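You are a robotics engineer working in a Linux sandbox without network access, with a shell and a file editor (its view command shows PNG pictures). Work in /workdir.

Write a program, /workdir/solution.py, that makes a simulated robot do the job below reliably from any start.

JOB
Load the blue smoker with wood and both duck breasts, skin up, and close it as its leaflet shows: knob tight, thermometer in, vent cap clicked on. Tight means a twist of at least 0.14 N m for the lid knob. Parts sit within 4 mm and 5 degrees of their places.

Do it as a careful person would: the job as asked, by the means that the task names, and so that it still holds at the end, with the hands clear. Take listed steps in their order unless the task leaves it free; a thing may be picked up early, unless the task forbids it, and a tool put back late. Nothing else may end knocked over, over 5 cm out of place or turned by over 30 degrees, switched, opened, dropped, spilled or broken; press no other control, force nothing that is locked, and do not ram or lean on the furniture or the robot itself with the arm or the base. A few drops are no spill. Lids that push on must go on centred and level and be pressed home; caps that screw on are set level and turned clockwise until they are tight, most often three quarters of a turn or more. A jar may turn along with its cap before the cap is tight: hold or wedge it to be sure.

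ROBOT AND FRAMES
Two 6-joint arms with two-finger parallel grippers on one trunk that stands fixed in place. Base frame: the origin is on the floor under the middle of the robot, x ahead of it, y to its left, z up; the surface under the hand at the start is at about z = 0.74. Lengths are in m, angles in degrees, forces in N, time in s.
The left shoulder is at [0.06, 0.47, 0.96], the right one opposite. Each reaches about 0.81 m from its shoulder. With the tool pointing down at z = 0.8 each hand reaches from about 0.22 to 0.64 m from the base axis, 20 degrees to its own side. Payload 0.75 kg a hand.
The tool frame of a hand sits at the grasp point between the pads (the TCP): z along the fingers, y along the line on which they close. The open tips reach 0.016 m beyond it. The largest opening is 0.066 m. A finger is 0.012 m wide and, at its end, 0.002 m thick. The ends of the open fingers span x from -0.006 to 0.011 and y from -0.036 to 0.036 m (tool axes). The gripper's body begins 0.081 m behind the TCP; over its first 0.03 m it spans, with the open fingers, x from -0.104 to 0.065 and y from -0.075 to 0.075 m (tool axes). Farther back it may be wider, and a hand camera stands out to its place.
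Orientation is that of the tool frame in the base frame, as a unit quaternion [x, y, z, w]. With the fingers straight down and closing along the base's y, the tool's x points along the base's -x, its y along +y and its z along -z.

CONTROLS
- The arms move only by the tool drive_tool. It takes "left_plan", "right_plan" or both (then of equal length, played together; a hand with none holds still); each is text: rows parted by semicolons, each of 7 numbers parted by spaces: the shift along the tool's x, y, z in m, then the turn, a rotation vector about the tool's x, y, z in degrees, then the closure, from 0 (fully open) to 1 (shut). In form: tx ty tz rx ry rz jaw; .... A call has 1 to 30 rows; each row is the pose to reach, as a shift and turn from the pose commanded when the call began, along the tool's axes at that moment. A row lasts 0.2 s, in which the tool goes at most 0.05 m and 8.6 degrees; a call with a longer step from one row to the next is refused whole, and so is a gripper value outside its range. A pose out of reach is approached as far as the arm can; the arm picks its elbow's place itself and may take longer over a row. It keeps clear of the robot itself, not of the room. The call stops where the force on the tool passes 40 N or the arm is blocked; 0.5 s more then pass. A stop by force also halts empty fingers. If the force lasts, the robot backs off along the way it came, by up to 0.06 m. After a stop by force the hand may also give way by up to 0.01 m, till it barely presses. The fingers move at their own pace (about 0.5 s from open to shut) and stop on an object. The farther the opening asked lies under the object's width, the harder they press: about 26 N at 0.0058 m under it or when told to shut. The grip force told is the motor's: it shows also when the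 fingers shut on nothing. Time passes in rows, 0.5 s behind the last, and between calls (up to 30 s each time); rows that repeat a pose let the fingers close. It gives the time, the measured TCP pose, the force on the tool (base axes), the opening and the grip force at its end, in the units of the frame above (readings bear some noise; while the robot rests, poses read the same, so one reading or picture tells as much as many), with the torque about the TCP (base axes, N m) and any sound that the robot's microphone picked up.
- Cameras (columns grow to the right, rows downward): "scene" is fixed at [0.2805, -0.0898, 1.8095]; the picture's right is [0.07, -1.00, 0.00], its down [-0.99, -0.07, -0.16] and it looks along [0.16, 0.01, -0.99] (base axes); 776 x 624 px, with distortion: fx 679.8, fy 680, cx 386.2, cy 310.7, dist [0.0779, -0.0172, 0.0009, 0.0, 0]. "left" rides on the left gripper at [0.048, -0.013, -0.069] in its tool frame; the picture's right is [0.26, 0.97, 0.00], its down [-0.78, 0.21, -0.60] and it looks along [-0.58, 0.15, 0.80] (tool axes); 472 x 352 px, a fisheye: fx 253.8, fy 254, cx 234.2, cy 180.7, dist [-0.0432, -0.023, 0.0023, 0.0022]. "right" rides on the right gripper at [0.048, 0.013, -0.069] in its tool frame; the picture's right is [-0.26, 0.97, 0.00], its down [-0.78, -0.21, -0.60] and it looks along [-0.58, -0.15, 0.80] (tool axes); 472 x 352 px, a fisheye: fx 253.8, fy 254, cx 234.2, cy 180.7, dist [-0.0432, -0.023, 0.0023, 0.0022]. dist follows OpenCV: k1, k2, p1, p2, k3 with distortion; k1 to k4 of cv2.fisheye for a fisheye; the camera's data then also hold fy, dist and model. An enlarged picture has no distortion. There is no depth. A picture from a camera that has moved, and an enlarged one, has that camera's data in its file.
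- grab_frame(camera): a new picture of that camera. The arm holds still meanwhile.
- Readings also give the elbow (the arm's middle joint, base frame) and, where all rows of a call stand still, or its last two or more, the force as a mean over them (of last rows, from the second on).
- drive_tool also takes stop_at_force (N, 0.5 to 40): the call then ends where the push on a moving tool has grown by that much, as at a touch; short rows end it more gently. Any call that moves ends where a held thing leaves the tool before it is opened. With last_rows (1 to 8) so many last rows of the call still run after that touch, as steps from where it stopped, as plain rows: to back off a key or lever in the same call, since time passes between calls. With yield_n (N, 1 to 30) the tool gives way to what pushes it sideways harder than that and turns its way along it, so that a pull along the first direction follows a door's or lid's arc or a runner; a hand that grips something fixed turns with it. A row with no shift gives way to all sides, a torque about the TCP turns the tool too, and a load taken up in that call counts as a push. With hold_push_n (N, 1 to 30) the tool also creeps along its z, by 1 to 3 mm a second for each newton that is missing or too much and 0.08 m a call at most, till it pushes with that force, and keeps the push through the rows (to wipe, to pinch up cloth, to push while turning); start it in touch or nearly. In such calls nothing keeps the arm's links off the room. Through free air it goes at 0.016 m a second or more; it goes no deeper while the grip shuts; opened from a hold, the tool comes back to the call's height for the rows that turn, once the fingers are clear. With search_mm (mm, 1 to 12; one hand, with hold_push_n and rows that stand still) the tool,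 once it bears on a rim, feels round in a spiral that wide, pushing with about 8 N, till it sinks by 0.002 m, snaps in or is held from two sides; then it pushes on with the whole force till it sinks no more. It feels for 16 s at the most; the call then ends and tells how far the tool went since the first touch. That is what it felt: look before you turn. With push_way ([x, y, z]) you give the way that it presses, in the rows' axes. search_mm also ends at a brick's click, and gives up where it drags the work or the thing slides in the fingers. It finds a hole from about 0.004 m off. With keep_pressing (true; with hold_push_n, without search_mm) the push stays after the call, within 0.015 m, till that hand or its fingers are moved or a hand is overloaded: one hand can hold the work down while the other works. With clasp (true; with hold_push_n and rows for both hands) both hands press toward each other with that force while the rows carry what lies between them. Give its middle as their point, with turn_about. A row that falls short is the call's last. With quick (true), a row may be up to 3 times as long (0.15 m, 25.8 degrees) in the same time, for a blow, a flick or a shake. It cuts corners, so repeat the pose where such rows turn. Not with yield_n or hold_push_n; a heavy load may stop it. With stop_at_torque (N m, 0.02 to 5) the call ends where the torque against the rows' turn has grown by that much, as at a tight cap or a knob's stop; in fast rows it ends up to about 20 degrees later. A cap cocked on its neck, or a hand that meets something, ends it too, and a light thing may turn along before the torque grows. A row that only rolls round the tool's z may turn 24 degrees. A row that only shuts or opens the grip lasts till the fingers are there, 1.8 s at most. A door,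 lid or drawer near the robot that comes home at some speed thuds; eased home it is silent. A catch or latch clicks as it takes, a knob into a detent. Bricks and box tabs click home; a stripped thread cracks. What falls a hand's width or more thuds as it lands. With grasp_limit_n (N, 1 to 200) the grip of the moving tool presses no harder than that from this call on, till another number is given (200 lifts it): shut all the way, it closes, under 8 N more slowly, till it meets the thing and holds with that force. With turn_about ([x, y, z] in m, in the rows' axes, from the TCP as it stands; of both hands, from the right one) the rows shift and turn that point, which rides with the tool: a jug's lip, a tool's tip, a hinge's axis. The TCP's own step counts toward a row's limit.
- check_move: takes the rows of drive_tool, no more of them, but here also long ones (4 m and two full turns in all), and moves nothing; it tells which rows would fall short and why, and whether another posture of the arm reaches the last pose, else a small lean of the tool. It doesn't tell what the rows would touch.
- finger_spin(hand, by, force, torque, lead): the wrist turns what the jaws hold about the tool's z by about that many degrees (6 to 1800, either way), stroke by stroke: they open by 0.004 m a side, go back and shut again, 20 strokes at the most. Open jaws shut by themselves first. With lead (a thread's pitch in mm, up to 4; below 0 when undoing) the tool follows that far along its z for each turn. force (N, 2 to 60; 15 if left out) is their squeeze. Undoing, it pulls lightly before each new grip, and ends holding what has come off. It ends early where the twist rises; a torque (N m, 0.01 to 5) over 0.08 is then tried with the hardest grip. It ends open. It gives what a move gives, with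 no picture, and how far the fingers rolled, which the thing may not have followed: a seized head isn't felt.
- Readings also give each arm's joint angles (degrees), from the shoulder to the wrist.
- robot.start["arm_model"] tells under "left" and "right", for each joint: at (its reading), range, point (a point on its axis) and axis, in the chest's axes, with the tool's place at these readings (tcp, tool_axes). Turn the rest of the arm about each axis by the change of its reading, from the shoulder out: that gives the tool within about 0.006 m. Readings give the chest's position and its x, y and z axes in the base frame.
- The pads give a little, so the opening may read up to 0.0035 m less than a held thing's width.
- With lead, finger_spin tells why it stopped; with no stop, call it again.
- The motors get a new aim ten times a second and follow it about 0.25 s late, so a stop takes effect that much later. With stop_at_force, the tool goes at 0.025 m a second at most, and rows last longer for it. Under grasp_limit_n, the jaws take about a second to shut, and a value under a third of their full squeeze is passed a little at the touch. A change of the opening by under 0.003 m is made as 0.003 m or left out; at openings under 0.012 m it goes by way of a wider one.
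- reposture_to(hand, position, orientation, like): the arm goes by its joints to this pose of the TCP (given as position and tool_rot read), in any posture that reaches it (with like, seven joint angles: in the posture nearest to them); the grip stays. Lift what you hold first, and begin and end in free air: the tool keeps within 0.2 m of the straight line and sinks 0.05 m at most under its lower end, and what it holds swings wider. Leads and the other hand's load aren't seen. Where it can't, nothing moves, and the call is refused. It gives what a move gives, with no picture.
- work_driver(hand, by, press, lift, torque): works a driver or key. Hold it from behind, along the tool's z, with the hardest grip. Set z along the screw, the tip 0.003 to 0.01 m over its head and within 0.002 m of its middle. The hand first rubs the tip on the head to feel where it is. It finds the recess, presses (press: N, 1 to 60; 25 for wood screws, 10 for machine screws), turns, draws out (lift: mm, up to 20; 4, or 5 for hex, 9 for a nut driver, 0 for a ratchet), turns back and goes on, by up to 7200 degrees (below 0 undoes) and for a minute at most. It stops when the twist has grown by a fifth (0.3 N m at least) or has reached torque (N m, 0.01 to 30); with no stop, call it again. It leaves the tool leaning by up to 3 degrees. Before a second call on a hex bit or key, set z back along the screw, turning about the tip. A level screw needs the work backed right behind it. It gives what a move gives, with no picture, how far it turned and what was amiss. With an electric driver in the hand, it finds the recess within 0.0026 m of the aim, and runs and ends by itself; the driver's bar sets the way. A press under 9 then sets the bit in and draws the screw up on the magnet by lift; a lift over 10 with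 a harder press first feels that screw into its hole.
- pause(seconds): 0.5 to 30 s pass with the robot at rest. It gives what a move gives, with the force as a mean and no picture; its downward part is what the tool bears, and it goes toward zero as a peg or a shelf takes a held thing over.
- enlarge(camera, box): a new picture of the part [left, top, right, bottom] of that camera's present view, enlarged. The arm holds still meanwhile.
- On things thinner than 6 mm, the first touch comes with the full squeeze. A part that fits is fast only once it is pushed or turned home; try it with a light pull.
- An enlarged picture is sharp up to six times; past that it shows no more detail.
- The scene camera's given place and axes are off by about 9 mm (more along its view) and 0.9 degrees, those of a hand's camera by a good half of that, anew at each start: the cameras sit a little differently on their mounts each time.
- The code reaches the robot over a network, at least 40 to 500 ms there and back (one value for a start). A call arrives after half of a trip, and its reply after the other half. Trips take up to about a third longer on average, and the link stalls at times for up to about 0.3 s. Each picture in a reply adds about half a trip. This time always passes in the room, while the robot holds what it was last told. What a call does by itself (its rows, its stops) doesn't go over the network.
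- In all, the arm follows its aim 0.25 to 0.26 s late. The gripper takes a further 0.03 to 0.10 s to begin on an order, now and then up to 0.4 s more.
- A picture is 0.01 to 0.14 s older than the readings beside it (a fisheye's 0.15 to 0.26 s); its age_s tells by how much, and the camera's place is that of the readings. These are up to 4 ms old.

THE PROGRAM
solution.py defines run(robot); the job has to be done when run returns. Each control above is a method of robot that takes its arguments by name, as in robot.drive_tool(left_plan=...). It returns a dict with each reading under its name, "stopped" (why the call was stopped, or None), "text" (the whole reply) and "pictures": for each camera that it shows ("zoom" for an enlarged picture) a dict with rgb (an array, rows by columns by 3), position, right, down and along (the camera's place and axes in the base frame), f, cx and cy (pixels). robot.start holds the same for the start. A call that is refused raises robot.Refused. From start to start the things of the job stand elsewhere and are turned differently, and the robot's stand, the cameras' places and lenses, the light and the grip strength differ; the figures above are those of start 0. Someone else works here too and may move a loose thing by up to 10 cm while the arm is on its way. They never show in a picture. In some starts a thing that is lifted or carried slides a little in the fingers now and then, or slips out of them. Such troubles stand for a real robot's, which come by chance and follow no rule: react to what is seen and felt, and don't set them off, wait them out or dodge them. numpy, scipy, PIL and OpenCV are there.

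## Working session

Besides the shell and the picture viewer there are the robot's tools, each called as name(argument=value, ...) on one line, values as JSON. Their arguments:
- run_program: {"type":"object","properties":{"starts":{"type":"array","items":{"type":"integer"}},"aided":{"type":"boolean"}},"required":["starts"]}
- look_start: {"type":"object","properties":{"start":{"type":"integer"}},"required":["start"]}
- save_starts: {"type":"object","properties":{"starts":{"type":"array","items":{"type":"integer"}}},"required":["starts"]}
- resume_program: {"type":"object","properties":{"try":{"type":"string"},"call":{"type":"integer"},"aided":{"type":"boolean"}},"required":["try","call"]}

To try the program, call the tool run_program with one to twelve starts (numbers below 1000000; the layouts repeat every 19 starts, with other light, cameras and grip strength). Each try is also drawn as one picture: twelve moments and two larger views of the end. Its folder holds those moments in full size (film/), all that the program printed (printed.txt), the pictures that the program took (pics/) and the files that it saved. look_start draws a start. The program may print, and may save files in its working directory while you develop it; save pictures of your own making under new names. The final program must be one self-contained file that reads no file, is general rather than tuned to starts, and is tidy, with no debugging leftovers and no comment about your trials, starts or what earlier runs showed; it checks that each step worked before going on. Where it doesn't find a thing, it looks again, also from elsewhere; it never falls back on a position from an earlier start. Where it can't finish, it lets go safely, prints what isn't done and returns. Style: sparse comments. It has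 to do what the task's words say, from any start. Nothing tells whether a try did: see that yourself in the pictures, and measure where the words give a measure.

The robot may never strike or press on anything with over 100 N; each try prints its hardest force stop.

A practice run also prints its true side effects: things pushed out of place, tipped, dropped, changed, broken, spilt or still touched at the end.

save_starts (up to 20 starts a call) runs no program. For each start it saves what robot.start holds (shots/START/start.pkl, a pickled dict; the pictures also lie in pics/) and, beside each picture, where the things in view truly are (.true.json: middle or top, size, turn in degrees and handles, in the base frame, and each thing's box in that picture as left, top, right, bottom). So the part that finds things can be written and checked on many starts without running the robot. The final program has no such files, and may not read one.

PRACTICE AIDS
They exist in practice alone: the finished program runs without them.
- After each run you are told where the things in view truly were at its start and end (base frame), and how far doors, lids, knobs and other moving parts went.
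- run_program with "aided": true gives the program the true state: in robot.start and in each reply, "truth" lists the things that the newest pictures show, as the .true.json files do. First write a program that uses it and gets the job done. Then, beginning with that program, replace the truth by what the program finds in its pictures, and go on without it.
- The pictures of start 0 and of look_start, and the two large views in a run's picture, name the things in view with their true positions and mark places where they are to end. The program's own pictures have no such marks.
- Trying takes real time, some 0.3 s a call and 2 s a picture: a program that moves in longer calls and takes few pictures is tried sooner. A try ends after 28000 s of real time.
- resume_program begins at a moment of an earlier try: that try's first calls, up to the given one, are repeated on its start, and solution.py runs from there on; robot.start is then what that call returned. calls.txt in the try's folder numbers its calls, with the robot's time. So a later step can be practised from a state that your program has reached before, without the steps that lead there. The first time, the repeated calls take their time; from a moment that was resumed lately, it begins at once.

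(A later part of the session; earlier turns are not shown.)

View /workdir/dev/v.png

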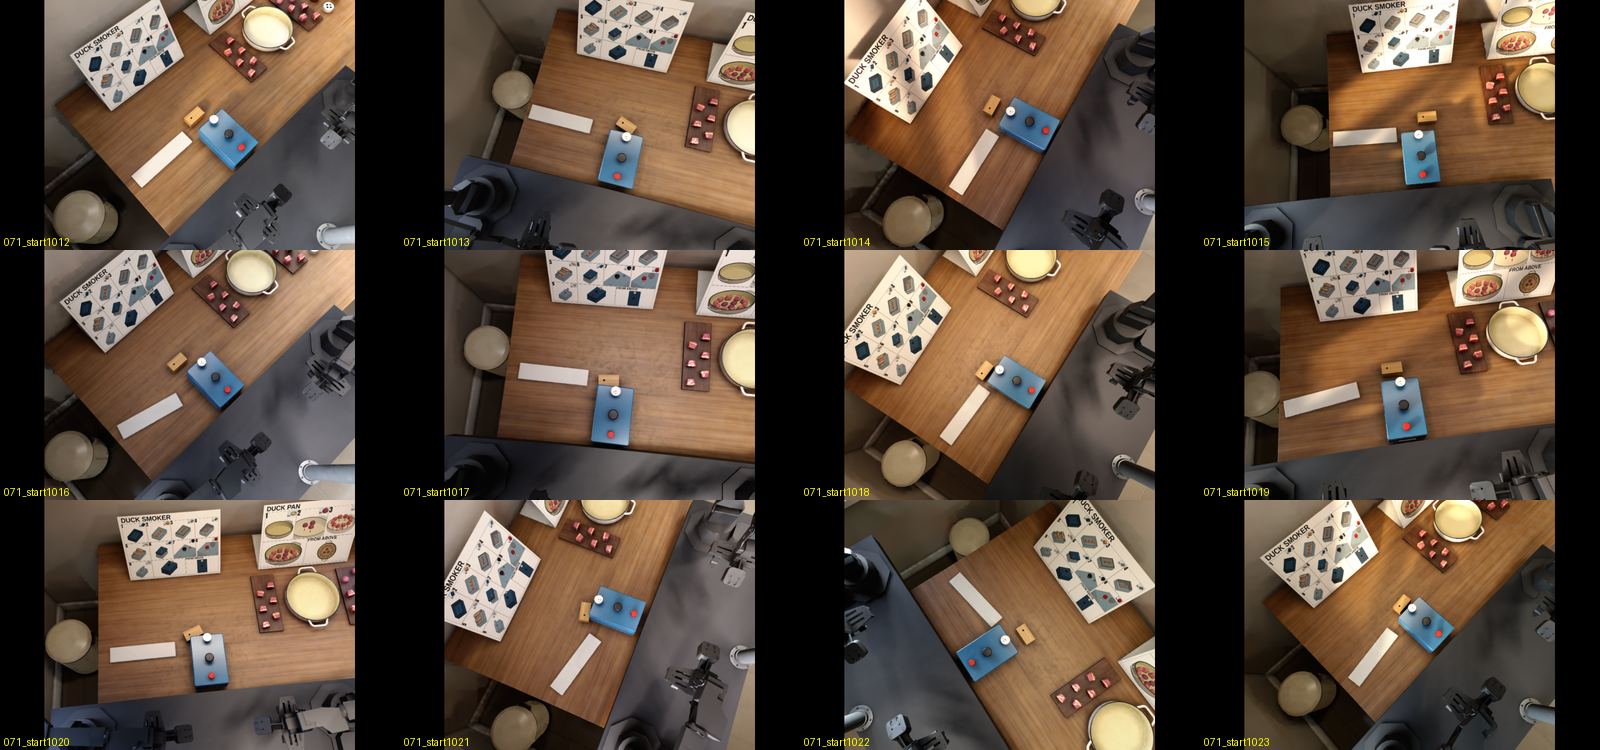

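View /workdir/runs/071_start1023/film.png

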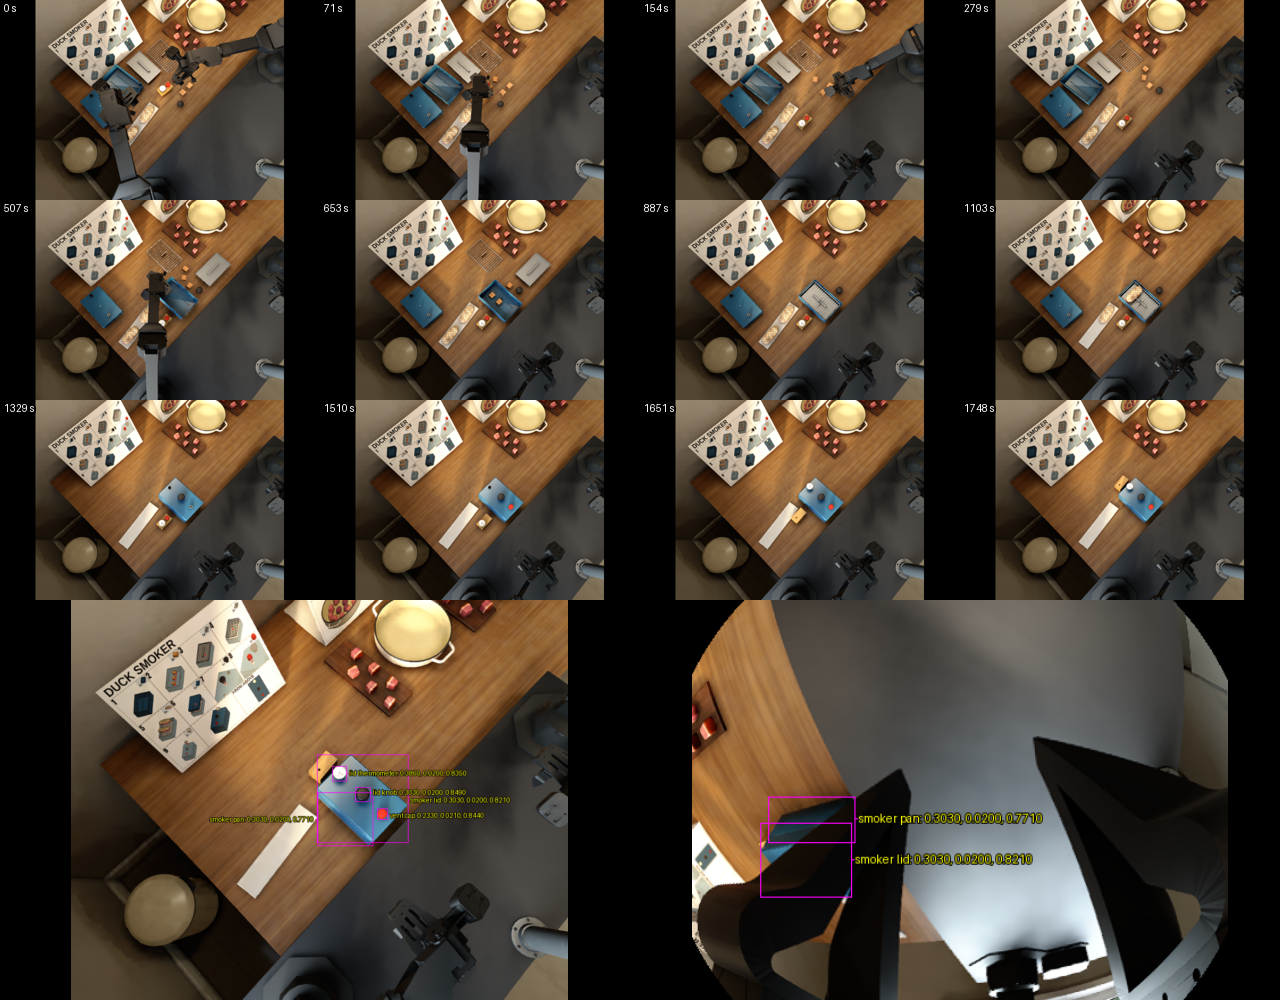

